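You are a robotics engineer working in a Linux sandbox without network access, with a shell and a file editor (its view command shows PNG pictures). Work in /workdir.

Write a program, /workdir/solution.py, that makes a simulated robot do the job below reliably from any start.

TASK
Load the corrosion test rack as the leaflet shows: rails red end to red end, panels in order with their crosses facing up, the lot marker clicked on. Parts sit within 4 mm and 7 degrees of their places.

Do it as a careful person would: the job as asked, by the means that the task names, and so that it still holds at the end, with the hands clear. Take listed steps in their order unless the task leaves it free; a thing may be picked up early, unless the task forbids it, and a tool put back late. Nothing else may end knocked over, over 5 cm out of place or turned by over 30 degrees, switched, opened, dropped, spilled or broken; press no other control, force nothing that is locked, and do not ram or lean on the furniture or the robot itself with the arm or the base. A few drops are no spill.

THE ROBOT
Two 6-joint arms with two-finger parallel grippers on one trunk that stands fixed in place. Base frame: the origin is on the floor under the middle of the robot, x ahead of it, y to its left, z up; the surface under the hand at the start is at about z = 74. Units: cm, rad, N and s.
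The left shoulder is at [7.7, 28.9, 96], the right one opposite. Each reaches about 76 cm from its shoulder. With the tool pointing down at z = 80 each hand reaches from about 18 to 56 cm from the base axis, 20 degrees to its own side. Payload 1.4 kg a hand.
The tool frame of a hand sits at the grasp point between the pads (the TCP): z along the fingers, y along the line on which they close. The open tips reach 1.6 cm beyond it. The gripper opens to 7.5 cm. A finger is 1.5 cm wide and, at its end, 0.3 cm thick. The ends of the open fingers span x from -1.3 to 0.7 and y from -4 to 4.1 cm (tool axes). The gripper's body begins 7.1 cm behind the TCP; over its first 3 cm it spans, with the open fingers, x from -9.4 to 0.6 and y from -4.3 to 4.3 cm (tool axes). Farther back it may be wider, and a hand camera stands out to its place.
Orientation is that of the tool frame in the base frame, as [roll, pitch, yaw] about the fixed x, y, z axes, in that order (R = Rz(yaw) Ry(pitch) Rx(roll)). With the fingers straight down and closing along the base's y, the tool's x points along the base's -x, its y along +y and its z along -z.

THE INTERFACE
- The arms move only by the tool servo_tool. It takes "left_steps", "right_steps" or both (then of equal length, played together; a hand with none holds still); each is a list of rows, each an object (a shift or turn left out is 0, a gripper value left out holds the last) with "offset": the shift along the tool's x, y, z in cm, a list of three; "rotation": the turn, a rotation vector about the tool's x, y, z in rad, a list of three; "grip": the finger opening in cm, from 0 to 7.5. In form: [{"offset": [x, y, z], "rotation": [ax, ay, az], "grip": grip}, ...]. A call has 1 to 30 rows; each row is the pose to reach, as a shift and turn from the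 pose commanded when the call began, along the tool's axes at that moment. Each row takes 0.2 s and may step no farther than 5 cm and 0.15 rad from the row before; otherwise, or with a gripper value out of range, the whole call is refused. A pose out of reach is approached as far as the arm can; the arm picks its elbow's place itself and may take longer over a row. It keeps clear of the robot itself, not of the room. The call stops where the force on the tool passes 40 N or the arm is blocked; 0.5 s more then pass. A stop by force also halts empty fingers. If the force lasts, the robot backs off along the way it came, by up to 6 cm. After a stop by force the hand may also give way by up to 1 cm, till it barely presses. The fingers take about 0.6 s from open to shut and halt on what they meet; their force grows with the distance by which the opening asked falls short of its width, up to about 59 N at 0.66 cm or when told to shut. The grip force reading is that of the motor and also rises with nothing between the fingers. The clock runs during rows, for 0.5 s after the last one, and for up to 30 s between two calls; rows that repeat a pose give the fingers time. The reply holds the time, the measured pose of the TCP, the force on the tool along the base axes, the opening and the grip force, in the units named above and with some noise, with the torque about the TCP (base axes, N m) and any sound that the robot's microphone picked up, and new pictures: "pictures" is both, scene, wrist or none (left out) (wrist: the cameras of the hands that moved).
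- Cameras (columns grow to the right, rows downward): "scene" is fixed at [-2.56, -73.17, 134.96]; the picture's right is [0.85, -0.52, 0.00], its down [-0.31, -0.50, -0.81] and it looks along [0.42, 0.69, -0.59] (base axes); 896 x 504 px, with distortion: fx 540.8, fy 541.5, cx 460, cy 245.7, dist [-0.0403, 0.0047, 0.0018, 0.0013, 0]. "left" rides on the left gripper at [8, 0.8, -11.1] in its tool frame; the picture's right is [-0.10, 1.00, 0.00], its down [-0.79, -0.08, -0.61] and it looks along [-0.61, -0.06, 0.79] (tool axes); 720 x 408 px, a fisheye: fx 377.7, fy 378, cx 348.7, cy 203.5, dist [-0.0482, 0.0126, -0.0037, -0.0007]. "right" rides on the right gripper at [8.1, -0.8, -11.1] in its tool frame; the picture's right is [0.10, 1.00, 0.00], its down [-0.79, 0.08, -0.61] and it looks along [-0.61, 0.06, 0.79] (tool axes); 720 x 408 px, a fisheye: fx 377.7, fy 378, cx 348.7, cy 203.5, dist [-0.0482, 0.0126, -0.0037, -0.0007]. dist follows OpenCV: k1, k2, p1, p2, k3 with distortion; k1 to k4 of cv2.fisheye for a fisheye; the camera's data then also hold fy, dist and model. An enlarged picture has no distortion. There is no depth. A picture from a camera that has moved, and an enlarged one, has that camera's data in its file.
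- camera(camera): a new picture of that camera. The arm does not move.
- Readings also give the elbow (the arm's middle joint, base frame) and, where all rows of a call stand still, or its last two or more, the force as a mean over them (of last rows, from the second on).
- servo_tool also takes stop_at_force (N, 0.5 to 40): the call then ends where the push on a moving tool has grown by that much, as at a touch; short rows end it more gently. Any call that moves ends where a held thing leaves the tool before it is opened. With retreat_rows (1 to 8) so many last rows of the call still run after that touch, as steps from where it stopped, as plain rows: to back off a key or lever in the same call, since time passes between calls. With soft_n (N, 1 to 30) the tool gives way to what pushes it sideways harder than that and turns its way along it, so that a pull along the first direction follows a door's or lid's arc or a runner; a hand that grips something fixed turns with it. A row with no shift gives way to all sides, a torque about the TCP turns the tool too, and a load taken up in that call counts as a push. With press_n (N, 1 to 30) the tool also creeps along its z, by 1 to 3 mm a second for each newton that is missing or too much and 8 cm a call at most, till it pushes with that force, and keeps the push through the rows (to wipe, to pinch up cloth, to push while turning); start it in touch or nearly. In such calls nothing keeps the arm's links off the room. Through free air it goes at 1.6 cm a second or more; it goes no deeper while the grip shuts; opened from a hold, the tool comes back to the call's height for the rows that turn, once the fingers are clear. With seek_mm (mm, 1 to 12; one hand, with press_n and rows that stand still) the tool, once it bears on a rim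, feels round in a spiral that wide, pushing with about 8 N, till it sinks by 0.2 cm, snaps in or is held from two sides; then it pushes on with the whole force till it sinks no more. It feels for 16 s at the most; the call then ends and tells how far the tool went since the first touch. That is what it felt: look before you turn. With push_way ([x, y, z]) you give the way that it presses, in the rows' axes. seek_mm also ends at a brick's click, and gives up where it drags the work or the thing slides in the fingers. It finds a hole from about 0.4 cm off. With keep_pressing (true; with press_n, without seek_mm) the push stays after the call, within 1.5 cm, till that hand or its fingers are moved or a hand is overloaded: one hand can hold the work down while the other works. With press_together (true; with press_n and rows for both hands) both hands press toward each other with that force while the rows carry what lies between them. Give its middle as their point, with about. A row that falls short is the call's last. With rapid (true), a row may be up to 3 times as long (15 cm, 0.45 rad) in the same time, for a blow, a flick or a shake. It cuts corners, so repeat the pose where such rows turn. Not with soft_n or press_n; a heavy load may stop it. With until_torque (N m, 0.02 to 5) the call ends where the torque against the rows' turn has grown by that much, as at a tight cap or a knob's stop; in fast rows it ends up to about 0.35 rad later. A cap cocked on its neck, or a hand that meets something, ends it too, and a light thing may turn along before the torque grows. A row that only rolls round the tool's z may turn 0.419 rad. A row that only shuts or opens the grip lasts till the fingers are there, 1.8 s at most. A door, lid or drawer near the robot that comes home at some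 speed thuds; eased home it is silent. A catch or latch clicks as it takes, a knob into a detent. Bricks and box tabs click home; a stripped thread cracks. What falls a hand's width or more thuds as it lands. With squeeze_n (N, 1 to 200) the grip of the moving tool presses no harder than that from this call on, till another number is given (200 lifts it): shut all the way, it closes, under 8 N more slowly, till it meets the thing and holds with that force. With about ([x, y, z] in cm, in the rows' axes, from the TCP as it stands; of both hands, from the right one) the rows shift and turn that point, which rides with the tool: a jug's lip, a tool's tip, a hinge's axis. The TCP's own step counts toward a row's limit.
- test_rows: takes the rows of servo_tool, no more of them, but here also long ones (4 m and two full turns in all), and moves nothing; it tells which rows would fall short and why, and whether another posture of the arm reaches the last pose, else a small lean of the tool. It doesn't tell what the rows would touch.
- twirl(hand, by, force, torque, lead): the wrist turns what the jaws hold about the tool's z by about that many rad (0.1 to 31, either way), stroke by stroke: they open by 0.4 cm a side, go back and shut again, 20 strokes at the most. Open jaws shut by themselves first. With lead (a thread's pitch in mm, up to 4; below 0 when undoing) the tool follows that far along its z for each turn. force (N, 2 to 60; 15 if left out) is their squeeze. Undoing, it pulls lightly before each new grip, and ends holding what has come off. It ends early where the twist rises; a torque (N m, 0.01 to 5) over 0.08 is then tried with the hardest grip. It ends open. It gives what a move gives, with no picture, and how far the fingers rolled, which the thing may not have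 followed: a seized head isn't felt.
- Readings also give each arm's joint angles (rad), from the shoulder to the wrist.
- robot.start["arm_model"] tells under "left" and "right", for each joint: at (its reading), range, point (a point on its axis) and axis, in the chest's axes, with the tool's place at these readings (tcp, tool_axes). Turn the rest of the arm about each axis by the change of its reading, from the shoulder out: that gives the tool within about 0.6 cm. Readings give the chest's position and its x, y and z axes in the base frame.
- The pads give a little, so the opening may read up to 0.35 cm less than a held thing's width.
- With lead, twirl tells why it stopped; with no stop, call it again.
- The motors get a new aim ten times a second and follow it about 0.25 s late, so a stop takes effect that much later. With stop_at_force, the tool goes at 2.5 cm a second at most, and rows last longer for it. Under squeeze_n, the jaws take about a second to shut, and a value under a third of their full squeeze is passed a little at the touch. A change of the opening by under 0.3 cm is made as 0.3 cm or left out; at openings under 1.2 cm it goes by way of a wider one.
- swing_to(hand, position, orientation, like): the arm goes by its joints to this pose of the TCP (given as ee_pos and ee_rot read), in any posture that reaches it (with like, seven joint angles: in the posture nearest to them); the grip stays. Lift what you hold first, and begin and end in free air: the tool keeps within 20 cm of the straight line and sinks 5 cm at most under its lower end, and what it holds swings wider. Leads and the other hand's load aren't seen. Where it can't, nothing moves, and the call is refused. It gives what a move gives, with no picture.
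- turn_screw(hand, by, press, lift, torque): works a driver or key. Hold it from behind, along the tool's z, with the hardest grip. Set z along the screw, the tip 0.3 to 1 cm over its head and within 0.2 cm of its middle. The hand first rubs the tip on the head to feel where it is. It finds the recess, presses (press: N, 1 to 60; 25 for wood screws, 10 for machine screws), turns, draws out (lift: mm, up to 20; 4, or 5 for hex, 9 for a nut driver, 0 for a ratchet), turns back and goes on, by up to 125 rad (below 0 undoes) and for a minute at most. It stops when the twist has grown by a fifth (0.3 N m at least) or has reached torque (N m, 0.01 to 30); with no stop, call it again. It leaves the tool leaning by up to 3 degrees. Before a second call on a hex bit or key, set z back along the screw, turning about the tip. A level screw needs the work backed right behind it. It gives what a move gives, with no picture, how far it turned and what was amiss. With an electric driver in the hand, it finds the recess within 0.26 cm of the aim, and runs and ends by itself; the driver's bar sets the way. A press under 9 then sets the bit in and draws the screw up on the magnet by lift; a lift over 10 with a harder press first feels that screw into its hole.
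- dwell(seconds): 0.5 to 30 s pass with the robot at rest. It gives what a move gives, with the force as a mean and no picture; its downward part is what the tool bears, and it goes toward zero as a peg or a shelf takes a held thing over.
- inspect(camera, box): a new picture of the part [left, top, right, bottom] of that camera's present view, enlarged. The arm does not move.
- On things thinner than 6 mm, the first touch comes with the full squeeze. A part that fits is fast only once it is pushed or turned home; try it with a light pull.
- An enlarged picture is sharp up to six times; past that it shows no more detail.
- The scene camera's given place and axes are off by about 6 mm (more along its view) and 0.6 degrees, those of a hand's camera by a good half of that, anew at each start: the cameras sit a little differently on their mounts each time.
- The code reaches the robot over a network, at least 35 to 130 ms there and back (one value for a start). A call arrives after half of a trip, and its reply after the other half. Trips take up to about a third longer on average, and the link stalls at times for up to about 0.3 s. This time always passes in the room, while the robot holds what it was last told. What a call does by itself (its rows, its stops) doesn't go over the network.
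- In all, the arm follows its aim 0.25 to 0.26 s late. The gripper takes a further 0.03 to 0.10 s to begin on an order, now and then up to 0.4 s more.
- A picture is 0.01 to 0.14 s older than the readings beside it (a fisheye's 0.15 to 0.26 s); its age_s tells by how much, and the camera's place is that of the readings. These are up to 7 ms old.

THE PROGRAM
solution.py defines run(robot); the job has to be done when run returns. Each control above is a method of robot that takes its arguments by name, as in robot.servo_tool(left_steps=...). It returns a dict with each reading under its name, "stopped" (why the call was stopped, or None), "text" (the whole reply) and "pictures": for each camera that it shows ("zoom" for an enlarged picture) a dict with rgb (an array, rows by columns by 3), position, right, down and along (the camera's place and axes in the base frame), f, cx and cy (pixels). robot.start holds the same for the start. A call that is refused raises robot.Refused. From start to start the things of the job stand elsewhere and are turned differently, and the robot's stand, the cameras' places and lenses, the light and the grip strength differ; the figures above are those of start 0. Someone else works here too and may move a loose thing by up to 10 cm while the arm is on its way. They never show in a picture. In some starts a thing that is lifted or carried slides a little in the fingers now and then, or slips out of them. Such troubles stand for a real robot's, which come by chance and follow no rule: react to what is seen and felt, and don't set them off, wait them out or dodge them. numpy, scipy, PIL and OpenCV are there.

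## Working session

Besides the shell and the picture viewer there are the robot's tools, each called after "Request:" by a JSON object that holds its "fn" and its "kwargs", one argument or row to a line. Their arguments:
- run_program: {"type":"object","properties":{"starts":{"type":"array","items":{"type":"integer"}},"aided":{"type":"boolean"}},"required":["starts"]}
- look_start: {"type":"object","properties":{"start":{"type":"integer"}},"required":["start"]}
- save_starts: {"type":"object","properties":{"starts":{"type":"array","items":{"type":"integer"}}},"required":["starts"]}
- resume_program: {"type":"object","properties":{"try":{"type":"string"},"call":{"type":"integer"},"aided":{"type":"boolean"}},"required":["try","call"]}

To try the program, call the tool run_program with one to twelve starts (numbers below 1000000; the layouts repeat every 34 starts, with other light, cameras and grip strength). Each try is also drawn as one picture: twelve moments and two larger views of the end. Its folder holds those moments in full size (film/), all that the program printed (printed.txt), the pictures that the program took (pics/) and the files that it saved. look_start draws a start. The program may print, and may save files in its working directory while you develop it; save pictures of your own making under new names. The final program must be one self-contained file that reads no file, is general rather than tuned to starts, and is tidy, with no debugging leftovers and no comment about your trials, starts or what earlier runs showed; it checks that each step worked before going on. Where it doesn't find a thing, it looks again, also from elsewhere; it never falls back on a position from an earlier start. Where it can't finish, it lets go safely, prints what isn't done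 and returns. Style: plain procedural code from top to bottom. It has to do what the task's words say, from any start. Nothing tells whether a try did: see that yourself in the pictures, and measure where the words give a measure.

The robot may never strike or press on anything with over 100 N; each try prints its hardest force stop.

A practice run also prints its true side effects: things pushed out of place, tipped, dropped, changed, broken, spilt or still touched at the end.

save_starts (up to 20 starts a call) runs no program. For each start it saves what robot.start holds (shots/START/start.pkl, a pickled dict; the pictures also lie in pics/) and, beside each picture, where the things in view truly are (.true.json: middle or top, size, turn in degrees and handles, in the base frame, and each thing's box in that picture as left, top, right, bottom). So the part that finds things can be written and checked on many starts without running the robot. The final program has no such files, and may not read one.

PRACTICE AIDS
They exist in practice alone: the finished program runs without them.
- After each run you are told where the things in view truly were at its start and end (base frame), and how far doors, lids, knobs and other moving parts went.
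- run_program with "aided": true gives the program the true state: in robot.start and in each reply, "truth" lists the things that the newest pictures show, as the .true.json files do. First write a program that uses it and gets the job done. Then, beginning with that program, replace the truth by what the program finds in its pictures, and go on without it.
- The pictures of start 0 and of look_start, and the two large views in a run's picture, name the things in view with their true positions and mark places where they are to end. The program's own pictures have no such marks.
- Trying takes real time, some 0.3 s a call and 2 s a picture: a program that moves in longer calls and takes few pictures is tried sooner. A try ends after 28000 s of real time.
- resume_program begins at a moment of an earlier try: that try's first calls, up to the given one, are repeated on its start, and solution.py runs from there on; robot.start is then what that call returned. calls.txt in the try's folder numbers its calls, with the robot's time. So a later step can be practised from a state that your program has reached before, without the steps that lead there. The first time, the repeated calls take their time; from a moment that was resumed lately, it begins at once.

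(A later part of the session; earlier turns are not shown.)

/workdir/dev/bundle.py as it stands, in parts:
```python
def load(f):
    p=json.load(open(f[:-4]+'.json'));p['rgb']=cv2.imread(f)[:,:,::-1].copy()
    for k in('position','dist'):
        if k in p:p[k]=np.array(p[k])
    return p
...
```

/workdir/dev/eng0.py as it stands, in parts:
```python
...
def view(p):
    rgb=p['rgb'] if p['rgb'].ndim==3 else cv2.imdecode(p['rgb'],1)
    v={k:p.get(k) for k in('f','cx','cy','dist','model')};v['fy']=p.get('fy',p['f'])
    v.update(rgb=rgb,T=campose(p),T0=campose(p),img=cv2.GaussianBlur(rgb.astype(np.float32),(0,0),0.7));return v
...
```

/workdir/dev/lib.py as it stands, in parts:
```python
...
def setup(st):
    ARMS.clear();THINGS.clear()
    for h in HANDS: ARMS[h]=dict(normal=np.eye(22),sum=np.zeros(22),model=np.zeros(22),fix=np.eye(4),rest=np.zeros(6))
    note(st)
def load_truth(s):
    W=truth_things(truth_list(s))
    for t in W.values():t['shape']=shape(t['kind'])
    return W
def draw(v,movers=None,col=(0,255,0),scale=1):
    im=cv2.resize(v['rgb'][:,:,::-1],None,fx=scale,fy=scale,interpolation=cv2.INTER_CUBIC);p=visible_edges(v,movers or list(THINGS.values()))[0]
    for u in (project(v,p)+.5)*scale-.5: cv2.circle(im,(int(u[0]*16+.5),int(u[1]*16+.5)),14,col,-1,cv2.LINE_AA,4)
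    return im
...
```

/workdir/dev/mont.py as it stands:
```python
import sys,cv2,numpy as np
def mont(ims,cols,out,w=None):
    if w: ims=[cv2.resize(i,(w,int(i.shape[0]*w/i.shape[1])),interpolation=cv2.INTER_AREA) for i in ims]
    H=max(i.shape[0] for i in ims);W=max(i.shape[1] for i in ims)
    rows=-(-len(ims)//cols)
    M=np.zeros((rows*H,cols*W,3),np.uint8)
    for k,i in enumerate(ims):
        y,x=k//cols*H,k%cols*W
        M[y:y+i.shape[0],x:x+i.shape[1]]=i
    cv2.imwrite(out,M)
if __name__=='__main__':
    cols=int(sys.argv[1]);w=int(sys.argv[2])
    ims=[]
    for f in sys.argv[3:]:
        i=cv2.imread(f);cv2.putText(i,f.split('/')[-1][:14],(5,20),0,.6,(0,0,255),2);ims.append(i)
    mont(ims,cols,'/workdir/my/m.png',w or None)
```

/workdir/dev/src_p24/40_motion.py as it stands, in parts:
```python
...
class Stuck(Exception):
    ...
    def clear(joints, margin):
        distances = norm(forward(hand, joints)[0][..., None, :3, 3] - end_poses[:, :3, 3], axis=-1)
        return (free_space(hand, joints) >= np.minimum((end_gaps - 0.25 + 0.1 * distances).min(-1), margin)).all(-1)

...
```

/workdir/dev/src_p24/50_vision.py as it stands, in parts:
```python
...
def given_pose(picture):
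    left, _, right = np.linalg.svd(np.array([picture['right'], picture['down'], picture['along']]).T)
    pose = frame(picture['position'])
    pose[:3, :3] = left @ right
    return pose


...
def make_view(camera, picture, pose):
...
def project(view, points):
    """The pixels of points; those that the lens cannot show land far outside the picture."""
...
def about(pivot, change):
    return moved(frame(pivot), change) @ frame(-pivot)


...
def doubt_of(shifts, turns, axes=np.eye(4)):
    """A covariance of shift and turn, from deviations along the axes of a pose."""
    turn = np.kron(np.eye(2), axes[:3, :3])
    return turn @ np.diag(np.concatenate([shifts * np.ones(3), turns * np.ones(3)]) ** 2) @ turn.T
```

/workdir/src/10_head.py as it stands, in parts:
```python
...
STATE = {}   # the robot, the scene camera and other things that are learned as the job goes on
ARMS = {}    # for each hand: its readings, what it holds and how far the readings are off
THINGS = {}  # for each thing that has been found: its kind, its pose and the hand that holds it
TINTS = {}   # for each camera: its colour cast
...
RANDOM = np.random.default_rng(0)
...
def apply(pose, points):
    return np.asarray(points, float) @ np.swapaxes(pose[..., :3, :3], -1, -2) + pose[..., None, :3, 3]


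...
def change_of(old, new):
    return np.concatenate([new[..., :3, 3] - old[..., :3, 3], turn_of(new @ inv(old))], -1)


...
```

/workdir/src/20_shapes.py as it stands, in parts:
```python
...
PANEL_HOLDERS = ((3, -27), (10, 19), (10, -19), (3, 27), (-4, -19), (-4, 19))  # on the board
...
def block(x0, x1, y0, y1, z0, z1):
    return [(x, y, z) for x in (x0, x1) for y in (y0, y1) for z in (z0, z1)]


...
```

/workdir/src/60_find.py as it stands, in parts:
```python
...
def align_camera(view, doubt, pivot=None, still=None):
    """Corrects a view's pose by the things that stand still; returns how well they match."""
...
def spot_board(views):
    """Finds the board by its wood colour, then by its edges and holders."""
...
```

```bash
cd /workdir && sed -n 1,215p src/60_find.py
```

```text
# ---------------------------------------------------------------- finding things

# Colours as the mean and spread of log(R/G), log(B/G) and the log of the brightest channel.
COLOURS = (('wood', 0.07, -0.25, 5.5, 0.045, 0.07, 0.24), ('wood', -0.03, -0.21, 5.56, 0.03, 0.05, 0.025),
           ('pale', 0.08, -0.1, 5.2, 0.032, 0.067, 0.2), ('pale', 0.0, 0.0, 5.3, 0.035, 0.045, 0.3),
           ('dark', 0.06, -0.09, 4.18, 0.054, 0.09, 0.28), ('red', 1.0, -0.02, 5.35, 0.22, 0.1, 0.3),
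           ('orange', 0.4, -0.53, 5.35, 0.13, 0.17, 0.22), ('yellow', 0.2, -0.85, 5.34, 0.078, 0.25, 0.2),
           ('green', -0.28, -0.44, 5.0, 0.14, 0.12, 0.3), ('blue', -0.14, 0.36, 5.3, 0.1, 0.14, 0.35))
HOLDER_SHADE = (0.06, -0.12)
PAINTS = {'wood': ['wood'], 'white': ['pale'], 'grey': ['pale', 'dark'], 'red': ['red'], 'orange': ['orange'],
          'zinc': ['pale'], 'copper': ['orange'], 'black': ['dark'], 'blue': ['blue'], 'yellow': ['yellow'],
          'green': ['green'], 'paper': ['pale'], 'table': ['blue']}
# For each kind: the middle of its telling colour, and the ways it can rest (a turn and the height of its origin).
KEY_POINTS = {'base': (-11, 0, 2.9), 'rail': (-8.6, 0, 2.2), 'panel': (0, 0, 3.75), 'marker': (0, 0, 0)}
RESTS = {'base': [(0 * X, 0)],
         'rail': [(0 * X, 0), (np.pi / 2 * X, 0.4), (-np.pi / 2 * X, 0.4)],
         'panel': [(np.pi / 2 * Y, 0.15), (0 * X, 0)],
         'marker': [(np.pi / 2 * Y, 0.9), (0 * X, 1.3)]}
STRAY = 25  # how far a thing is likely to be from where it was lost


def kind_of(name):
    return 'rail' if name in RAILS else 'panel' if name in PANELS else name


def new_thing(name, pose):
    return dict(name=name, kind=kind_of(name), shape=shape(kind_of(name)), pose=pose, hand=None, seated=False, votes=0.0, sure=False)


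def is_seated(name):
    return name in THINGS and THINGS[name]['seated']


def shades_of(rgb):
    red, green, blue = np.moveaxis(np.log(rgb.astype(np.float32) + 12), -1, 0)
    return np.array([red - green, blue - green, np.maximum(np.maximum(red, green), blue)])


def learn_tint(view):
    """Learns the colour cast of a camera from the holders on the board, where they show well."""
    grid = pixel_grid(view, 2)
    _, _, paint, owner = cast(view['pose'][:3, 3], rays_of(view, grid.reshape(-1, 2)), scene_of(view, [THINGS['board']]))
    holders = cv2.erode(((paint == 'white') & (owner == 0)).reshape(grid.shape[:2]).astype(np.uint8), np.ones((2, 2)))
    shades = shades_of(sample(view['smooth'], grid[holders > 0]))
    shades = shades[:2, shades[2] < 5.55]
    if shades.shape[1] > 25:
        TINTS[view['camera']] = np.clip(np.median(shades, 1) - HOLDER_SHADE, -0.12, 0.12).tolist() + [0]
        log('tint', view['camera'], np.array(TINTS[view['camera']]), shades.shape[1])  #DBG
        view.pop('colours', None)


def colour_numbers(rgb, tint):
    shades = [shade - offset for shade, offset in zip(shades_of(rgb), tint)]
    costs = [sum(((shade - row[1 + k]) / row[4 + k]) ** 2 + 2 * float(np.log(row[4 + k])) for k, shade in enumerate(shades))
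             for row in COLOURS]
    return np.argmin(costs, 0).astype(np.uint8)


def painted(view, paint):
    """Which pixels have the colour of a paint."""
    if 'colours' not in view:
        view['colours'] = in_parts(lambda rows: colour_numbers(rows, TINTS.get(view['camera'], (0, 0, 0))), view['smooth'], 60)
    return np.isin([row[0] for row in COLOURS], PAINTS.get(paint, []))[view['colours']]


def spots_of(thing):
    """Points on a thing's surface, with their normals and paints."""
    def make():
        found, corners = [], thing['shape']['points']
        for origin in 100 * unit(np.array(block(-1, 1, -1.1, 1.1, -1.2, 1.2) + list(np.eye(3)) + list(-np.eye(3)))):
            rays = unit(RANDOM.uniform(corners.min(0), corners.max(0), (24, 3)) - origin)
            depth, normal, paint, owner = cast(origin, rays, [dict(shape=thing['shape'], pose=np.eye(4))])
            found.append([part[owner == 0] for part in (origin + rays * depth[:, None], normal, paint)])
        return [np.concatenate(parts) for parts in zip(*found)]
    points, normals, paints = cached(('spots', thing['kind']), make)
    return points, normals, np.where(paints == 'coat', thing['name'], paints)


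def showing(view, thing, points, normals):
    """The pixels of points on a thing, and which of them can be seen."""
    points, origin = apply(thing['pose'], points), view['pose'][:3, 3]
    pixels, rays = project(view, points), unit(points - origin)
    facing = (normals @ thing['pose'][:3, :3].T * rays).sum(1) < -0.2
    return pixels, facing & inside(view, pixels) & (cast(origin, rays, scene_of(view, [thing]))[0] > norm(points - origin, axis=1) - 0.1)


def paint_share(views, thing):
    """The share of the thing's visible surface that has its colour, and how many points of it show."""
    points, normals, paints = spots_of(thing)
    right = [[]]
    for view in views:
        pixels, seen = showing(view, thing, points, normals)
        right += [sample(painted(view, paint), pixels[seen & (paints == paint)]) for paint in set(paints)]
    right = np.concatenate(right)
    return right.sum() / max(len(right), 1), len(right)


def inset(points):
    """How far points lie within the edge of the board."""
    return ((16, 35) - np.abs(apply(inv(THINGS['board']['pose']), points)[..., :2])).min(-1)


def ground(points):
    """The height of the board or the table under points."""
    return np.where(inset(points) > 0, BOARD_Z, TABLE_Z)


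def on_plane(view, pixels, height):
    rays, origin = rays_of(view, pixels), view['pose'][:3, 3]
    return origin + rays * ((height - origin[2]) / np.minimum(rays[:, 2], -1e-3))[:, None]


def pixel_grid(view, step):
    return np.stack(np.meshgrid(*(np.arange(step // 2, size, step) for size in view['size'])), -1)


def evidence(view, paints):
    """How far off the known things are in each pixel, and for each paint how strongly a pixel speaks for
    a new thing: fully where it has that colour unaccounted for, by half where something known has it too."""
    grid, bodies = pixel_grid(view, 3), scene_of(view)
    depth, _, paint, owner = cast(view['pose'][:3, 3], rays_of(view, grid.reshape(-1, 2)), bodies)
    paint = np.where(paint == 'coat', np.array([body['name'] for body in bodies])[owner], paint)
    local = apply(inv(THINGS['board']['pose']), on_plane(view, grid.reshape(-1, 2), BOARD_Z))
    paint = np.where(owner < 0, np.where((np.abs(local[:, :2]) > (32, 52)).any(1), 'paper', 'table'), paint)

    def enlarged(values):
        return cv2.resize(values.reshape(grid.shape[:2]).astype(np.float32), view['size'].tolist(), interpolation=cv2.INTER_NEAREST)

    maps = {'depth': enlarged(depth)}
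    for own in paints:
        alike = [other for other in PAINTS if set(PAINTS[other]) & set(PAINTS[own])] + ['dark', 'paper']
        maps[own] = painted(view, own) * (1 - 0.5 * cv2.dilate(enlarged(np.isin(paint, alike)), np.ones((3, 3)))).astype(np.float16)
    return maps


def colour_scores(views, evidences, thing, poses):
    """How well each pose of a thing accounts for the colours in the views, for the worst of its paints."""
    points, normals, paints = spots_of(thing)
    places, normals = apply(poses, points), normals @ np.swapaxes(poses[:, :3, :3], 1, 2)
    credit, weight = ({paint: 0 for paint in set(paints)} for _ in range(2))
    for view, maps in zip(views, evidences):
        pixels, rays = project(view, places), places - view['pose'][:3, 3]
        seen = inside(view, pixels) & ((normals * unit(rays)).sum(-1) < -0.1) & (sample(maps['depth'], pixels) > norm(rays, axis=-1) - 1)
        for paint in credit:
            own = paints == paint
            credit[paint] += (seen[:, own] * sample(maps[paint], pixels[:, own])).mean(1, dtype=float)
            weight[paint] += seen[:, own].mean(1)
    return np.prod([(credit[paint] + 0.02) / (weight[paint] + 0.08) for paint in credit], 0) ** (1 / len(credit))


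def rail_holders():
    """The poses of a rail that stands in a holder of the board, either way round."""
    return [THINGS['board']['pose'] @ frame(x * X, turn * Z) for x in RAIL_HOLDERS for turn in (np.pi / 2, -np.pi / 2)]


def key_blobs(view, maps, thing):
    """The middles of the largest patches of a thing's telling colour that nothing else accounts for."""
    paints = spots_of(thing)[2]
    blobs = cv2.morphologyEx((maps['red' if 'red' in paints else paints[0]] > 0.9).astype(np.uint8), cv2.MORPH_OPEN, np.ones((3, 3)))
    _, _, stats, middles = cv2.connectedComponentsWithStats(blobs)
    return middles[np.argsort(-stats[1:, 4])[:5] + 1]


def resting_guesses(views, evidences, thing):
    """Level poses of a thing that would account for those patches, the best first."""
    found = rail_holders() if thing['kind'] == 'rail' else []
    offsets = np.array([(0, 0, 0)] + [(r * np.cos(a), r * np.sin(a), 0) for r in (0.4, 1.0) for a in np.arange(5) * 1.257 + r])
    for view, maps in zip(views, evidences):
        for blob in key_blobs(view, maps, thing):
            for turn, height in RESTS[thing['kind']]:
                poses = frame(turn=np.radians(np.arange(0, 360, 3))[:, None] * Z) @ frame(height * Z, turn)
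                keys = apply(poses, [KEY_POINTS[thing['kind']]])[:, 0]
                for floor in (BOARD_Z, TABLE_Z):
                    anchor = on_plane(view, [blob], floor + keys[0, 2])[0]
                    tries = (frame(anchor - keys + offsets[:, None]) @ poses).reshape(-1, 4, 4)
                    within = inset(apply(tries, [thing['shape']['points'].mean(0)]))[:, 0]
                    tries = tries[within > -0.8 if floor == BOARD_Z else within < 0]
                    if len(tries):
                        tries = tries[np.argsort(-in_parts(lambda part: colour_scores([view], [maps], thing, part), tries))[:60]]
                        found.append(tries[colour_scores(views, evidences, thing, tries).argmax()])
    scores = colour_scores(views, evidences, thing, np.array(found)) if found else []
    return [found[k] for k in np.argsort(scores)[::-1] if scores[k] > 0.4]


def cover_scores(views, evidences, thing, poses, near):
    """How much of those patches each pose of a thing would cover, less what it would cover of other colours."""
    points, normals, paints = (values[::2] for values in spots_of(thing))
    places, normals, scores = apply(poses, points), normals @ np.swapaxes(poses[:, :3, :3], 1, 2), 0
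    for view, maps in zip(views, evidences):
        pixels, rays = project(view, places), places - view['pose'][:3, 3]
        depth = norm(rays, axis=-1)
        areas = np.maximum(-(normals * rays).sum(-1), 0) * norm(near - view['pose'][:3, 3]) ** 2 / depth ** 3
        areas *= inside(view, pixels) & (sample(maps['depth'], pixels) > depth - 0.3)
        for paint in set(paints):
            scores += (areas * (2 * sample(maps[paint], pixels) - 1))[:, paints == paint].sum(1) / np.sqrt((paints == paint).sum() * len(paints))
    return scores - 3 * np.maximum(ground(places) - places[..., 2], 0).mean(1)


def tumbled_guesses(views, evidences, thing, near):
    """Poses, at any tilt and height, in which a thing that has fallen near a place would account for those patches."""
    key, starts = frame(KEY_POINTS[thing['kind']]), []
    for view, maps in zip(views, evidences):
        for blob in key_blobs(view, maps, thing)[:3]:
            anchors = on_plane(view, np.tile(blob, (1500, 1)), TABLE_Z + RANDOM.uniform(0, 3, 1500) ** 2) + RANDOM.normal(size=(1500, 3)) * 0.5
            turns = Rotation.from_euler('xyz', RANDOM.uniform(-np.pi, np.pi, (1500, 3)) * (1, 0.12 if thing['kind'] == 'rail' else 0.5, 1))
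            if norm(anchors - near, axis=1).min() < STRAY:
                starts.append(frame(anchors, turns.as_rotvec()))

    def ranked(tries):
        scores = in_parts(lambda part: cover_scores(views, evidences, thing, part @ inv(key), near), tries)
        return tries[np.argsort(-scores)], scores.max()

    found, swing = [], 0.1 if thing['kind'] == 'rail' else 0.3
```

```bash
cd /workdir && sed -n 215,410p src/60_find.py; cat dev/t9.py; cat dev/ld.py; cat dev/ed.py
```

```text
    found, swing = [], 0.1 if thing['kind'] == 'rail' else 0.3
    for tries, score in sorted(map(ranked, starts), key=lambda start: -start[1])[:4]:
        for noise in (1, 0.7, 0.5, 0.35, 0.25, 0.15):
            changes = frame(RANDOM.normal(size=(600, 3)) * 0.7 * noise, RANDOM.normal(size=(600, 3)) * (0.3, swing, swing) * noise)
            tries, score = ranked(np.vstack([tries[:5], np.repeat(tries[:20], 30, 0) @ changes]))
        found.append((score, tries[0] @ inv(key)))
    log('   tumbled', [round(float(score), 2) for score, _ in found])  #DBG
    return [pose for score, pose in sorted(found, key=lambda result: -result[0]) if score > 0.05]


def adjust(views, thing, shift, turn, tilt=0.002):
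    """Fits a resting thing to views, within a doubt; returns the share of its edges that were found, and how many points showed."""
    group = [thing] + [dict(part, pose=thing['pose'] @ part['seat']) for part in THINGS.values() if part['seated'] and thing['kind'] == 'base']
    doubt = doubt_of(np.array([shift, shift, max(0.03, 3 * tilt)]), np.array([tilt, tilt, turn]))
    motion, found, counts, _ = fit(views, group, middle_of(thing), doubt)
    thing['pose'] = motion @ thing['pose']
    return found @ counts / max(counts.sum(), 25), counts.sum()


def fit_at_rest(views, thing, may_lean=True):
    """Fits a thing as lying level or, where that matches clearly better, as leaning on something; returns the share of edges."""
    turn = {'marker': 0.3, 'panel': 0.12}.get(thing['kind'], 0.04)
    adjust(views, thing, 0.4, turn)
    for pose in rail_holders() if thing['kind'] == 'rail' else ():
        if apart(pose, thing['pose'])[0] < 1.3 and apart(pose, thing['pose'])[1] < 0.1:
            thing['pose'] = pose
            return adjust(views, thing, 0.05, 0.003)[0]
    edges, leaning = adjust(views, thing, 0.15, turn / 2)[0], dict(thing)
    if may_lean and 0.25 < edges < 0.8:
        adjust(views, leaning, 0.4, turn, 0.15)
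        better = adjust(views, leaning, 0.2, turn / 2, 0.06)[0]
        if better > edges + 0.1:
            thing['pose'], edges = leaning['pose'], better
    return edges


def sharpest_first(views, thing):
    """The views that show a thing, beginning with the one that shows most of it."""
    points, normals, _ = spots_of(thing)
    worth = [showing(view, thing, points, normals)[1].sum() ** 2 * min(view['focal'][0] / norm((view['pose'] - thing['pose'])[:3, 3]), 25)
             for view in views]
    return [views[k] for k in np.argsort(worth)[::-1] if worth[k] > 0]


def worth_of(views, thing, edges, near):
    """How well a fitted thing agrees with the views; nothing where it cannot be so."""
    colours, count = paint_share(views, thing)
    colours *= min(1, count / 40)
    log('   guess', thing['name'], middle_of(thing), thing['pose'][2, :3], 'edges', edges, 'colours', colours)  #DBG
    taken = any(norm(middle_of(other) - middle_of(thing)) < 1 for other in THINGS.values() if other['kind'] == thing['kind'])
    points = apply(thing['pose'], thing['shape']['points'])
    sunk = (points[:, 2] < ground(points) - 0.5).mean() > 0.06
    if edges < 0.5 or colours < 0.55 or taken or sunk:
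        return 0
    unlikely = thing['kind'] != 'marker' and inset(points).max() < 0 and (near is None or norm(middle_of(thing) - near) > STRAY)
    return edges + colours / 2 - unlikely * (0.2 if near is None else 0.6)


def spot(name, views, least, near=None, hints=()):
    """Searches views for a thing that lies loose, and enters it if it is there. A thing that was lost near a place may also have tumbled."""
    model, tried, best = new_thing(name, None), [], (0, None)
    evidences = [evidence(view, set(spots_of(model)[2])) for view in views]
    for pose in [*hints, *resting_guesses(views, evidences, model)]:
        if len(tried) < (3 if best[0] > 1.1 else 8) and not any(apart(pose, other)[0] < 0.7 and apart(pose, other)[1] < 0.08 for other in tried):
            tried.append(pose)
            thing = new_thing(name, pose)
            useful = sharpest_first(views, thing)[:3]
            best = max(best, (worth_of(useful, thing, fit_at_rest(useful, thing, not best[1]), near), thing), key=lambda result: result[0])
    for pose in tumbled_guesses(views, evidences, model, near) if near is not None and name != 'base' and best[0] < 1.25 else ():
        thing = new_thing(name, pose)
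        useful = sharpest_first(views, thing)[:3]
        edges = [adjust(useful, thing, shift, shift / 4, shift / 4)[0] for shift in (0.4, 0.2)][-1]
        best = max(best, (worth_of(useful, thing, edges, near) - 0.05, thing), key=lambda result: result[0])
    if best[0] > least:
        THINGS[name] = best[1]


def spot_in_holders(views):
    """Enters the panels that stand in the holders of the board or in the slots of the rack."""
    missing = [name for name in PANELS if name not in THINGS]
    poses = [THINGS['board']['pose'] @ frame((x, y, 0)) for x, y in PANEL_HOLDERS]
    if 'base' in THINGS and all(is_seated(name) for name in RAILS):
        poses += [THINGS['base']['pose'] @ seat_pose(name) @ frame(turn=-SAG * Y) for name in PANELS]
    poses = [pose for pose in poses if all(apart(pose, thing['pose'])[0] > 2 for thing in THINGS.values())]
    if missing and poses:
        shares = np.array([[paint_share(views, new_thing(name, pose)) for pose in poses] for name in missing])
        shares = shares[..., 0] * np.minimum(shares[..., 1] / 30, 1)
        for row, column in zip(*linear_sum_assignment(-shares)):
            thing = new_thing(missing[row], poses[column])
            useful = sharpest_first(views, thing)[:3]
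            if shares[row, column] > 0.3 and adjust(useful, dict(thing), 0.15, 0.02, 0.02)[0] > max(0.45, 0.95 - shares[row, column]):
                THINGS[missing[row]] = thing
            log('   holder', missing[row], shares[row, column], missing[row] in THINGS)  #DBG


def line_contrast(view, thing, points, across, normals):
    """How clearly a thin line runs through points on a thing; None if the view cannot tell."""
    pixels, seen = showing(view, thing, points, normals)
    sideways = project(view, apply(thing['pose'], points + across)) - pixels
    along = unit(project(view, apply(thing['pose'], points + 0.1 * np.cross(across, normals))) - pixels)
    seen &= np.abs(along[:, 0] * sideways[:, 1] - along[:, 1] * sideways[:, 0]) > 1.8
    if seen.sum() < 6:
        return None
    spots = pixels[seen, None] + np.linspace(-1.6, 1.6, 17)[:, None] * sideways[seen, None]
    light = np.log(cv2.remap(view['smooth'], spots.astype(np.float32), None, cv2.INTER_LINEAR).sum(-1) + 30)
    ridge = np.median(light[:, 5:-5] - (light[:, :-10] + light[:, 10:]) / 2, 0)
    return max(-ridge.min(), ridge.max() if thing['kind'] == 'panel' else 0)


def read_marks(views, thing):
    """Turns the model of a panel or of the marker round where its cross or groove says so."""
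    if thing['kind'] == 'marker':
        normals = in_plane(np.arange(32) * np.pi / 16, np.full(32, np.pi / 2))
        lines, turns = (0.89 * normals - 0.2 * Z, np.tile(0.16 * Z, (32, 1)), normals), [np.eye(4), frame(turn=np.pi * X)]
    elif thing['kind'] == 'panel':
        arms = np.array([(0, y * t, 1.875 * t) for y in (-1.2, 1.2) for t in np.linspace(-0.9, 0.9, 10)])
        lines = (arms + (0.15, 0, 4.78), 0.3 * unit(np.cross(arms, X)), np.tile(X, (20, 1)))
        turns = [np.eye(4), frame(turn=np.pi * Z), frame(7.5 * Z, np.pi * X), frame(7.5 * Z, np.pi * Y)]
    else:
        return
    votes = thing['votes'] + np.zeros(len(turns))
    for view in views:
        contrasts = [line_contrast(view, dict(thing, pose=thing['pose'] @ turn), *lines) for turn in turns]
        log('   marks', thing['name'], [c and round(float(c), 3) for c in contrasts])  #DBG
        votes += [0 if contrast is None else np.clip((contrast - 0.04) / 0.03, -1, 2) for contrast in contrasts]
    upright = [0.8 * (thing['kind'] == 'panel') * (thing['pose'] @ turn)[2, 2] for turn in turns]
    best = int(np.argmax(votes + upright))
    thing['pose'], thing['votes'] = thing['pose'] @ turns[best], votes[np.arange(len(turns)) ^ best]
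    thing['sure'] = -np.diff(np.sort(votes + upright)[::-1])[0] > 1.3
    if thing['hand']:
        thing['hold'], thing['grasp'] = thing['hold'] @ turns[best], inv(turns[best]) @ thing['grasp']


def align_camera(view, doubt, pivot=None, still=None):
    """Corrects a view's pose by the things that stand still; returns how well they match."""
    still = still or [thing for thing in THINGS.values() if not thing['hand'] and thing['kind'] != 'leaflet']
    for shrink in (1, 9):
        motion, found, counts, _ = fit([view], still, view['pose'][:3, 3] if pivot is None else pivot, doubt / shrink)
        for body in [view] + [body for body in view['robot'] if body['camera'] == view['camera']]:
            body['pose'] = inv(motion) @ body['pose']
    return found @ counts / max(counts.sum(), 200)


def outline_scores(views, maps, face, rim, poses):
    """How well each pose has a face on the colour that the maps show, and the rim around it off that colour."""
    scores = 0
    for view, colour in zip(views, maps):
        for points, sign in ((face, 1), (rim, -1)):
            pixels = project(view, apply(poses, points))
            scores = scores + sign * (sample(colour, pixels) * inside(view, pixels)).sum(1)
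    return scores


def spot_board(views):
    """Finds the board by its wood colour, then by its edges and holders."""
    face = np.array([(x, y, 0) for x in np.linspace(-14.5, 14.5, 7) for y in np.linspace(-33.5, 33.5, 13)])
    rim = [(x, y, 0) for x in np.linspace(-17.5, 17.5, 9) for y in (-37, 37)]
    rim = np.array(rim + [(x, y, 0) for x in (-18, 18) for y in np.linspace(-35, 35, 15)])
    maps = [cv2.GaussianBlur(painted(view, 'wood') - 0.8 * painted(view, 'table'), (0, 0), 3) * (2 - view['fisheye']) for view in views]
    tries = RANDOM.uniform((20, -45, -np.pi / 2), (70, 45, np.pi / 2), (6000, 3))
    for noise in (3, 1.5, 0.7, 0.3, 0.15):
        scores = in_parts(lambda part: outline_scores(views, maps, face, rim, part), frame(tries * (1, 1, 0) + BOARD_Z * Z, tries * Z))
        best = tries[np.argsort(-scores)[:20]]
        tries = np.repeat(best, 40, 0) + RANDOM.normal(size=(800, 3)) * (noise, noise, noise / 30)
    results = []
    for half_turn in (0, np.pi):
        THINGS['board'] = new_thing('board', frame((*best[0, :2], BOARD_Z), (best[0, 2] + half_turn) * Z))
        adjust(views[:1], THINGS['board'], 1.0, 0.03)
        matches = [align_camera(dict(view, camera=None), doubt_of(0.8, 0.04 if view['fisheye'] else 0.012)) for view in views]
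        results.append((np.mean(sorted(matches)[-2:]), THINGS.pop('board')))
    match, board = max(results, key=lambda result: result[0])
    log('board', [round(float(result[0]), 2) for result in results], board['pose'][:3, 3], turn_of(board['pose']))  #DBG
    if match > 0.5:
        THINGS['board'] = new_thing('board', frame((*board['pose'][:2, 3], BOARD_Z), turn_of(board['pose']) * Z))
    return match > 0.5


def spot_leaflet(views):
    """Finds where the leaflet stands, so that the arms keep clear of it, and tells whether it showed well."""
    face = np.array([(0.551 * z, y, z) for z in np.linspace(0.7, 25.8, 8) for y in np.linspace(-20.3, 20.3, 12)])
    rim = np.array([(0.551 * z, y, z) for z in np.linspace(0, 20, 8) for y in (-22, 22)] + [(-1, y, 0) for y in np.linspace(-20, 20, 20)])
    maps = [cv2.GaussianBlur(painted(view, 'paper') - 1.0 * (painted(view, 'table') | painted(view, 'wood')), (0, 0), 2) for view in views]
    tries = RANDOM.uniform((16, -20, -0.35), (32, 20, 0.35), (3000, 3))
    for noise in (1.5, 0.7, 0.3, 0.15):
        poses = THINGS['board']['pose'] @ frame(tries * (1, 1, 0) + (TABLE_Z - BOARD_Z) * Z, tries * Z)
        best = np.argsort(-in_parts(lambda part: outline_scores(views, maps, face, rim, part), poses))[:20]
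        tries = np.repeat(tries[best], 30, 0) + RANDOM.normal(size=(600, 3)) * (noise, noise, noise / 20)
    results = []
    for aside in (0, -3, 3, -6, 6):
        leaflet = new_thing('leaflet', poses[best[0]] @ frame(aside * Y))
        results.append(([adjust(views, leaflet, shift, shift / 25)[0] for shift in (1.2, 0.4)][-1], leaflet))
    match, THINGS['leaflet'] = max(results, key=lambda result: result[0])
    log('leaflet', match, (inv(THINGS['board']['pose']) @ THINGS['leaflet']['pose'])[:3, 3], turn_of(THINGS['leaflet']['pose']))  #DBG
    return match > 0.55
exec(open('/workdir/dev/lib.py').read())
cv2.setNumThreads(1)
LOGS=[]
def log(*a,**k): LOGS.append(' '.join(str(round(float(x),2)) if isinstance(x,(float,np.floating)) else str(x) for x in a))
def last(w): return [l for l in LOGS if l.startswith(w)][-1]
for s in map(int,sys.argv[2:]):
    t0=time.time();LOGS.clear();TINTS.clear();st=pickle.load(open(f'shots/{s}/start.pkl','rb'));setup(st);W=load_truth(s)
    STATE.update({'lost':{}})
    for h,arm in ARMS.items(): arm['mount']=inv(arm['read'])@given_pose(st['pictures'][h])
    V=[make_view(c,st['pictures'][c],given_pose(st['pictures'][c])) for c in('scene','left','right')]
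    if not spot_board(V):print(s,'NO BOARD',LOGS);continue
    out=[LOGS[0].split(']')[0][6:]];S=W['board']['pose']@inv(THINGS['board']['pose']);out.append('b%.1f'%apart(W['board']['pose'],THINGS['board']['pose'])[0])
    STATE['scene']=V[0]
    V=[v for v in V if locate(v)];out.append('v%d t%d'%(len(V),len(TINTS)))
    spot_leaflet(V);out.append('leaf'+last('leaflet').split()[1]+('/%.1f'%apart(S@THINGS['leaflet']['pose'],W['leaflet']['pose'])[0] if any('leaflet' in t['name'] for t in truth_list(s)) else ''))
    if 'L' not in sys.argv[1]:
      spot_missing(V,0.9)
      for n in('base',)+RAILS+PANELS+('marker',):
        if n not in THINGS:out.append('MISSING-'+n);continue
        t=THINGS[n];read_marks(V,t);P=S@t['pose'];c=lambda p:apply(p,[t['shape']['points'].mean(0)])[0]
        Q=min((W[m]['pose'] for m in(RAILS if n in RAILS else [n]) if m in W),key=lambda q:norm(c(q)-c(P)),default=np.eye(4))
        d=norm(c(P)-c(Q));a=np.degrees(apart(P,Q)[1] if n!='marker' else np.arccos(P[:3,2]@Q[:3,2]))
        if d>.5 or (a>4 and n!='marker' and (t['sure'] or t['kind']!='panel')):out.append('%s:%.1f/%.0f%s'%(n,d,a,'' if t.get('sure',True) else '?'))
    print(s,*out,'%.0fs'%(time.time()-t0),flush=True)
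    if 'v' in sys.argv[1]:print(*LOGS,sep='\n');mont([draw(v) for v in V],2,'my/m.png')
exec(open('/workdir/dev/lib.py').read())
def load_snap(run,n):
    d=pickle.load(open(glob.glob(f'/workdir/runs/{run}*/s{n:03d}.pkl')[0],'rb'))
    ARMS.clear();ARMS.update(d['arms']);THINGS.clear();STATE['setbacks']=0
    for k,t in d['things'].items():THINGS[k]=dict(t,shape=shape(t['kind']))
    v=d['view'];v['rgb']=cv2.imdecode(d['png'],1);v.update(smooth=cv2.GaussianBlur(v['rgb'].astype(np.float32),(0,0),.7),maps={},robot=robot_bodies())
    return v
def sub(f,a,b):
    f='/workdir/src/'+[n for n in __import__('os').listdir('/workdir/src') if n.startswith(f)][0]
    s=open(f).read();assert s.count(a)==1,(f,s.count(a),a);open(f,'w').write(s.replace(a,b))
def func(f,name,new):
    import re
    f='/workdir/src/'+[n for n in __import__('os').listdir('/workdir/src') if n.startswith(f)][0]
    s=open(f).read();m=re.search(r'^def %s\(.*?(?=^\S|\Z)'%name,s[:0]+s,re.S|re.M)
    a=m.start();m2=re.search(r'^\S',s[a+4:][s[a+4:].index('\n'):],re.M)
    b=a+4+s[a+4:].index('\n')+m2.start() if m2 else len(s)
    open(f,'w').write(s[:a]+(new.strip('\n')+('\n\n\n' if m2 else '\n') if new else '')+s[b:])
```

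```bash
cd /workdir && head -40 runs/037_start45/log.txt | cut -c1-200; ls shots | wc -l; ls runs | awk -F_ '{print $1}' | sort | uniq -c | tail -12
```

```text
   1.7 grip left 2.5 None op 2.46 F [-0.4 -0.2 -0.8] 0.0
   1.7 mount left 2.5 [0.78] [  8.18   0.82 -10.97]
   3.4 grip left 7.5 None op 7.44 F [ 0.   1.3 -0.9] 0.0
   3.4 mount left 7.5 [0.78] [  8.07   0.81 -10.77]
   5.2 grip right 2.5 None op 2.5 F [-1.4  1.1 -1.1] 0.0
   5.2 mount right 2.5 [0.75] [  7.91  -0.91 -11.34]
   7.0 grip right 7.5 None op 7.46 F [-1.1 -0.4 -0.8] 0.1
   7.0 mount right 7.5 [0.77] [  7.97  -0.92 -11.47]
   7.0 board [0.64, 0.44] [ 43.03 -19.59  75.2 ] [-0.  0.  0.]
   7.0  locate scene 0.57 
   7.0  locate scene 0.58 
   7.0  locate scene 0.58 
   7.0 tint scene [ 0.03 -0.06  0.  ] 399
   7.0  locate left 0.62 [-1.1  -0.21 -0.17 -2.13 -1.    2.64]
   7.0  locate left 0.61 [-1.65 -0.36 -0.64 -2.43 -1.64  3.17]
   7.0  locate left 0.6 [-1.31 -0.22 -0.34 -2.32 -1.14  2.87]
   7.0 tint left [-0.02 -0.02  0.  ] 339
   7.0  locate right 0.65 [-0.05 -0.59  0.   -3.13  1.03  2.57]
   7.0 tint right [-0.05  0.01  0.  ] 1396
   7.0 leaflet 0.66 [22.27 -9.55 -1.18] [0.   0.   0.15]
  14.5   servo left 9 F [ 0.1 -0.6  0.2] op 7.44 lag [ 0.03  0.03  0.02  0.1  -0.05 -0.14]
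  19.6   servo right 21 F [ 0.6 -1.1  0.3] op 7.46 lag [-0.09 -0.06  0.04 -0.07 -0.02 -0.22]
  19.6  locate scene 0.57 
  19.6  locate scene 0.57 
  19.6  locate scene 0.57 
  19.6  snap 1 look scene cpu 6.49 wall -0.0
  19.6  zoom scene 0.44 [-0.04  0.22  0.12]
  19.6  snap 2 zoom scene cpu 6.76 wall 2.52
  19.6  zoom scene 0.39 [0.04 0.05 0.11]
  19.6  snap 3 zoom scene cpu 6.97 wall 5.14
  19.6  zoom scene 0.41 [-0.02  0.21  0.11]
  19.6  snap 4 zoom scene cpu 7.24 wall 7.7
  19.6    holder zinc 0.94 True
  19.6    holder copper 0.67 False
  19.6    holder black 0.83 True
  19.6    holder blue 0.94 True
  19.6    holder yellow 0.94 True
  19.6    holder green 0.97 True
  19.6    guess base [ 28.53 -13.35  77.34] [ 0. -0.  1.] edges 0.56 colours 0.99
  19.6    guess base [ 27.3  -12.63  76.12] [-0. -0.  1.] edges 0.37 colours 0.75
95
      4 022
      9 023
      1 024
      1 025
      8 027
      1 028
      1 029
      8 030
      4 031
      4 032
      8 033
      8 037
```

Request:
{"fn": "save_starts", "kwargs": {
  "starts": [45,35]
}}

```text
shots/45: start.pkl, pics/000_scene.true.json, pics/000_right.true.json, pics/000_left.true.json
shots/35: start.pkl, pics/000_scene.true.json, pics/000_right.true.json, pics/000_left.true.json
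```

```bash
cd /workdir && cat dev/lib.py | head -80; grep -h -m3 -E "locate scene|zoom scene" runs/03[0-7]_start*/log.txt | awk '{printf "%s ", $4; if (NR%3==0) print ""}' | head -40
```

```text
import glob,json,pickle,sys,time,re
sys.path.insert(0,'/workdir/dev')
from mont import mont
for f in sorted(glob.glob('/workdir/src/*.py')): exec(compile(open(f).read(),f,'exec'))
np.set_printoptions(precision=2,suppress=True,linewidth=170)
def truth_list(s):
    T={}
    for c in ['scene','right','left']:
        for t in json.load(open(f'/workdir/shots/{s}/pics/000_{c}.true.json'))['things']: T[(t['name'],tuple(t['centre']))]=t
    return list(T.values())
def truth_things(L):
    W={};rails=list(RAILS)
    def P(t,dz,extra=np.eye(4)): return frame(t['centre'],np.radians(t['yaw'])*Z)@extra@frame((0,0,-dz))
    for t in L:
        n=t['name']
        if 'rack base' in n: W['base']=('base',P(t,2.2,frame(turn=-np.radians(t['tilt'])*X)))
        elif 'rail' in n: W[rails.pop(0)]=('rail',P(t,1.5,frame(turn=np.radians(t['tilt'])*X)))
        elif 'test panel' in n: W[n.split()[0]]=('panel',P(t,3.7))
        elif 'marker' in n: W['marker']=('marker',P(t,0,frame(turn=-np.radians(t['tilt'])*X)@frame(turn=Z*np.pi/2)))
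        elif 'leaflet' in n: W['leaflet']=('leaflet',frame((*t['centre'][:2],74),np.radians(t['yaw']+90)*Z)@frame((-9.65,0,0)))
    if all(p in W for p in PANELS):
        A=np.array([complex(*h) for h in PANEL_HOLDERS]);B=np.array([complex(*W[p][1][:2,3]) for p in PANELS])
        r=((B-B.mean())*np.conj(A-A.mean())).sum();r/=abs(r);c=B.mean()-r*A.mean()
        W['board']=('board',frame((c.real,c.imag,BOARD_Z),np.angle(r)*Z))
        if 'leaflet' not in W: W['leaflet']=('leaflet',W['board'][1]@frame((21,0,-1.2)))
    return {n:dict(kind=k,pose=p,hand=None) for n,(k,p) in W.items()}
def log(*a,**k): pass
STATE['last seen']=[]
def setup(st):
    ARMS.clear();THINGS.clear()
    for h in HANDS: ARMS[h]=dict(normal=np.eye(22),sum=np.zeros(22),model=np.zeros(22),fix=np.eye(4),rest=np.zeros(6))
    note(st)
def load_truth(s):
    W=truth_things(truth_list(s))
    for t in W.values():t['shape']=shape(t['kind'])
    return W
def draw(v,movers=None,col=(0,255,0),scale=1):
    im=cv2.resize(v['rgb'][:,:,::-1],None,fx=scale,fy=scale,interpolation=cv2.INTER_CUBIC);p=visible_edges(v,movers or list(THINGS.values()))[0]
    for u in (project(v,p)+.5)*scale-.5: cv2.circle(im,(int(u[0]*16+.5),int(u[1]*16+.5)),14,col,-1,cv2.LINE_AA,4)
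    return im
def loadpic(f):
    p=json.load(open(f[:-4]+'.json'));p['rgb']=cv2.imread(f)[:,:,::-1].copy();return p
0.69 0.72 0.81 
0.65 0.63 0.63 
0.65 0.65 0.69 
0.55 0.54 0.58 
0.64 0.67 0.62 
0.66 0.67 0.67 
0.66 0.65 0.69 
0.6 0.34 0.62 
0.69 0.68 0.65 
0.67 0.68 0.66 
0.63 0.64 0.7 
0.7 0.7 0.76 
0.69 0.7 0.65 
0.66 0.68 0.71 
0.67 0.67 0.67 
0.68 0.68 0.71 
0.71 0.73 0.72 
0.71 0.71 0.73 
0.54 0.28 0.54 
0.65 0.67 0.74 
0.65 0.65 0.64 
0.7 0.72 0.72 
0.67 0.67 0.69 
0.67 0.7 0.73 
0.62 0.65 0.62 
0.67 0.69 0.7 
0.57 0.58 0.58 
0.67 0.67 0.68 
0.66 0.66 0.67 
0.63 0.67 0.66 
0.69 0.75 0.78 
0.69 0.7 0.68 
```

```bash
cd /workdir && cat > dev/t11.py <<'EOF'
exec(open('/workdir/dev/lib.py').read())
cv2.setNumThreads(1)
ims=[]
for s in map(int,sys.argv[1:]):
    TINTS.clear();st=pickle.load(open(f'shots/{s}/start.pkl','rb'));setup(st);W=load_truth(s)
    STATE.update({'lost':{}})
    for h,arm in ARMS.items(): arm['mount']=inv(arm['read'])@given_pose(st['pictures'][h])
    V=[make_view(c,st['pictures'][c],given_pose(st['pictures'][c])) for c in('scene','left','right')]
    spot_board(V)
    print(s,'board err',change_of(W['board']['pose'],THINGS['board']['pose'])*[1,1,1,57,57,57])
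    v=V[0]
    for k in range(8):
        t=dict(v,camera=None);m=align_camera(t,doubt_of(0.8,0.012))
        print(round(m,3),change_of(v['pose'],t['pose'])*[1,1,1,57,57,57])
    im=draw(t,scale=3);p=project(t,apply(THINGS['board']['pose'],block(-17,17,-36,36,0,3)))*3
    a,b=np.maximum(p.min(0),0).astype(int),p.max(0).astype(int)
    ims.append(im[a[1]:b[1],a[0]:b[0]])
cv2.imwrite('my/m.png',ims[0])
EOF
python3 dev/t11.py 45 35
```

```text
45 board err [-0.52 -0.26  0.    0.    0.    1.74]
0.57 [-0.59 -0.43 -0.23  0.21 -0.21 -0.04]
0.578 [-0.54 -0.66 -0.23  0.26 -0.22  0.08]
0.574 [-0.79 -0.78 -0.33  0.24 -0.37  0.12]
0.566 [-0.64 -0.7  -0.22  0.25 -0.26  0.08]
0.579 [-0.56 -0.56 -0.29  0.27 -0.22  0.02]
0.576 [-0.52 -0.56 -0.25  0.26 -0.21  0.02]
0.573 [-0.6  -0.57 -0.3   0.26 -0.26  0.02]
0.581 [-0.7  -0.68 -0.36  0.27 -0.32  0.06]
35 board err [ 0.08 -0.1   0.    0.    0.   -0.2 ]
0.485 [ 0.33  0.1  -0.22  0.68  0.33 -0.66]
0.581 [ 0.39  0.35 -0.16 -0.14  0.08 -0.03]
0.624 [ 0.21  0.38 -0.04 -0.2   0.05 -0.06]
0.629 [ 0.17  0.38 -0.04 -0.23  0.03 -0.06]
0.507 [ 1.18  0.32 -0.35  0.12  0.44 -0.08]
0.516 [-0.44  0.29 -0.16  0.64  0.1  -0.93]
0.536 [ 1.84  0.19 -0.26  0.11  0.69  0.2 ]
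0.447 [ 0.4  -0.34 -0.01  0.76  0.41 -0.37]
```

View /workdir/my/m.png

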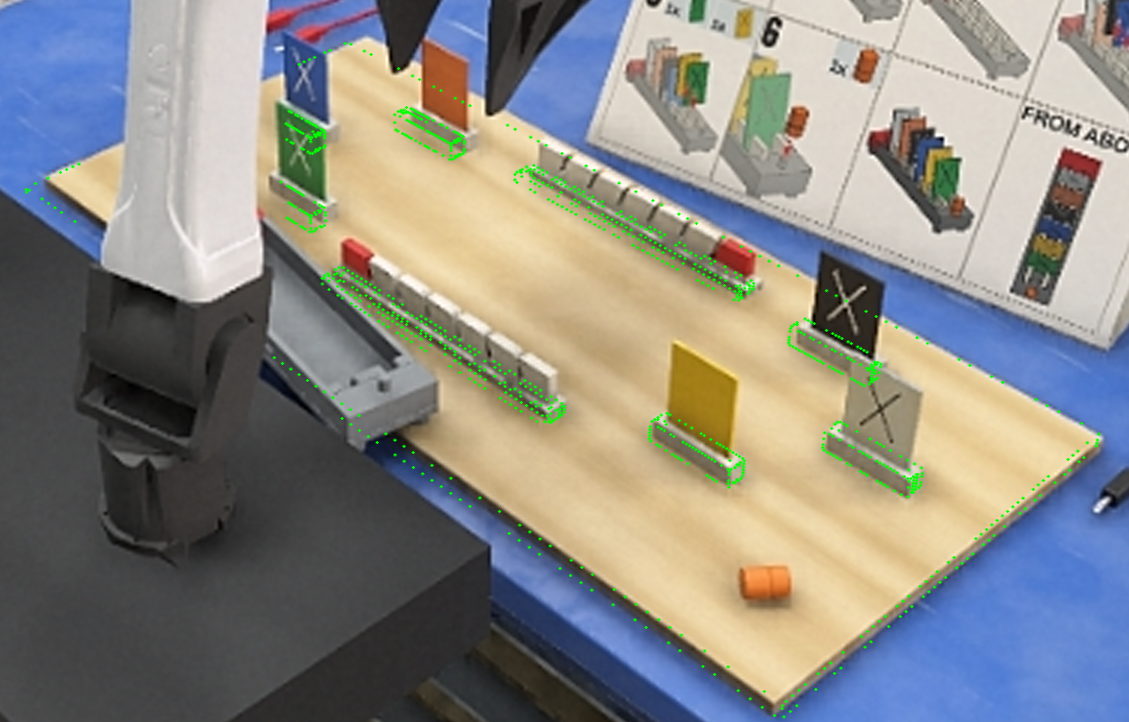

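```bash
cd /workdir && cp -r src dev/src_p26 && cat > dev/t12.py <<'EOF'
exec(open('/workdir/dev/lib.py').read())
cv2.setNumThreads(1)
def register(view,n,doubt,spread):
    best, middle = (0, view['pose']), THINGS['board']['pose'][:3, 3];hist=[]
    for k in range(n):
        trial = dict(view, camera=None, pose=about(middle, RANDOM.normal(size=6) * spread * (k > 0)) @ best[1])
        best = max(best, (align_camera(trial, doubt), trial['pose']), key=lambda r:r[0]);hist.append(best)
    return hist
for s in map(int,sys.argv[1:]):
    TINTS.clear();st=pickle.load(open(f'shots/{s}/start.pkl','rb'));setup(st);W=load_truth(s)
    STATE.update({'lost':{}})
    for h,arm in ARMS.items(): arm['mount']=inv(arm['read'])@given_pose(st['pictures'][h])
    V=[make_view(c,st['pictures'][c],given_pose(st['pictures'][c])) for c in('scene','left','right')]
    if not spot_board(V):print(s,'none');continue
    v=V[0];t0=time.time()
    H=[register(v,14,doubt_of(0.8,0.012),(0.4,0.4,0,0,0,0.02)),register(v,14,doubt_of(0.4,0.005),(0.4,0.4,0,0,0,0.02))]
    best=max((h[-1] for h in H),key=lambda r:r[0])
    P=apply(THINGS['board']['pose'],[(x,y,0) for x,y in PANEL_HOLDERS])
    def err(p): return norm(project(dict(v,pose=p),P)-project(dict(v,pose=best[1]),P),axis=1).max()
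    print(s,'%.2f'%best[0],' | '.join(' '.join('%.1f'%err(h[k][1]) for k in (0,2,5,9,13)) for h in H),'%.1fs'%((time.time()-t0)/2),flush=True)
EOF
export OMP_NUM_THREADS=1
A=$(ls shots | grep -E '^[0-9]+$' | sort -n | awk 'NR%2'); B=$(ls shots | grep -E '^[0-9]+$' | sort -n | awk 'NR%2==0')
(timeout 560 python3 dev/t12.py $A > my/a.txt 2>&1 &) ; timeout 560 python3 dev/t12.py $B > my/b.txt 2>&1; sleep 8; cat my/a.txt my/b.txt | wc -l; cat my/a.txt my/b.txt | awk '{m=0; for(i=3;i<NF;i++) if ($i+0>1.0) m=1; if (m||$2<0.6) print}'
```

```text
96
30 0.66 1.7 0.4 0.4 0.4 0.8 | 2.3 2.3 0.7 0.7 0.0 1.9s
35 0.63 2.1 3.2 3.2 3.1 3.1 | 0.5 0.9 0.9 0.0 0.0 2.0s
1024 0.59 0.6 0.6 0.4 0.4 0.4 | 1.0 1.0 0.4 0.5 0.0 1.8s
1032 0.62 27.0 27.4 27.4 27.4 27.4 | 2.6 1.3 1.4 0.0 0.0 1.7s
1034 0.59 0.3 0.3 0.2 0.0 0.0 | 0.2 0.2 0.5 0.3 0.3 1.9s
1044 0.67 2.6 0.2 0.1 0.1 0.5 | 4.2 0.2 0.1 0.1 0.0 2.0s
5 0.63 0.9 0.6 0.6 0.5 0.7 | 1.3 1.3 0.6 0.0 0.0 1.8s
13 0.70 0.9 0.8 0.0 0.0 0.0 | 1.3 1.3 0.9 0.5 0.3 1.9s
29 0.63 0.8 0.4 0.5 0.5 0.5 | 0.8 1.1 0.5 0.0 0.0 1.8s
31 0.67 0.7 1.9 0.6 0.6 0.0 | 0.5 0.5 0.5 0.5 0.5 1.9s
45 0.64 3.6 5.0 5.2 5.2 4.8 | 3.2 0.5 0.0 0.0 0.0 1.8s
1001 0.72 0.2 0.0 0.0 0.0 0.0 | 0.9 0.9 1.2 0.9 1.5 1.6s
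1019 0.64 3.1 0.0 0.0 0.0 0.0 | 4.4 2.6 0.6 1.1 0.3 1.9s
1031 0.67 0.5 0.5 0.5 0.5 0.5 | 1.6 0.9 0.6 0.0 0.0 1.7s
1047 0.65 13.8 14.1 13.7 13.7 13.7 | 1.0 1.1 0.2 0.0 0.0 1.6s
1055 0.68 0.9 1.2 0.0 0.0 0.0 | 1.5 1.5 1.5 0.9 0.9 1.4s
```

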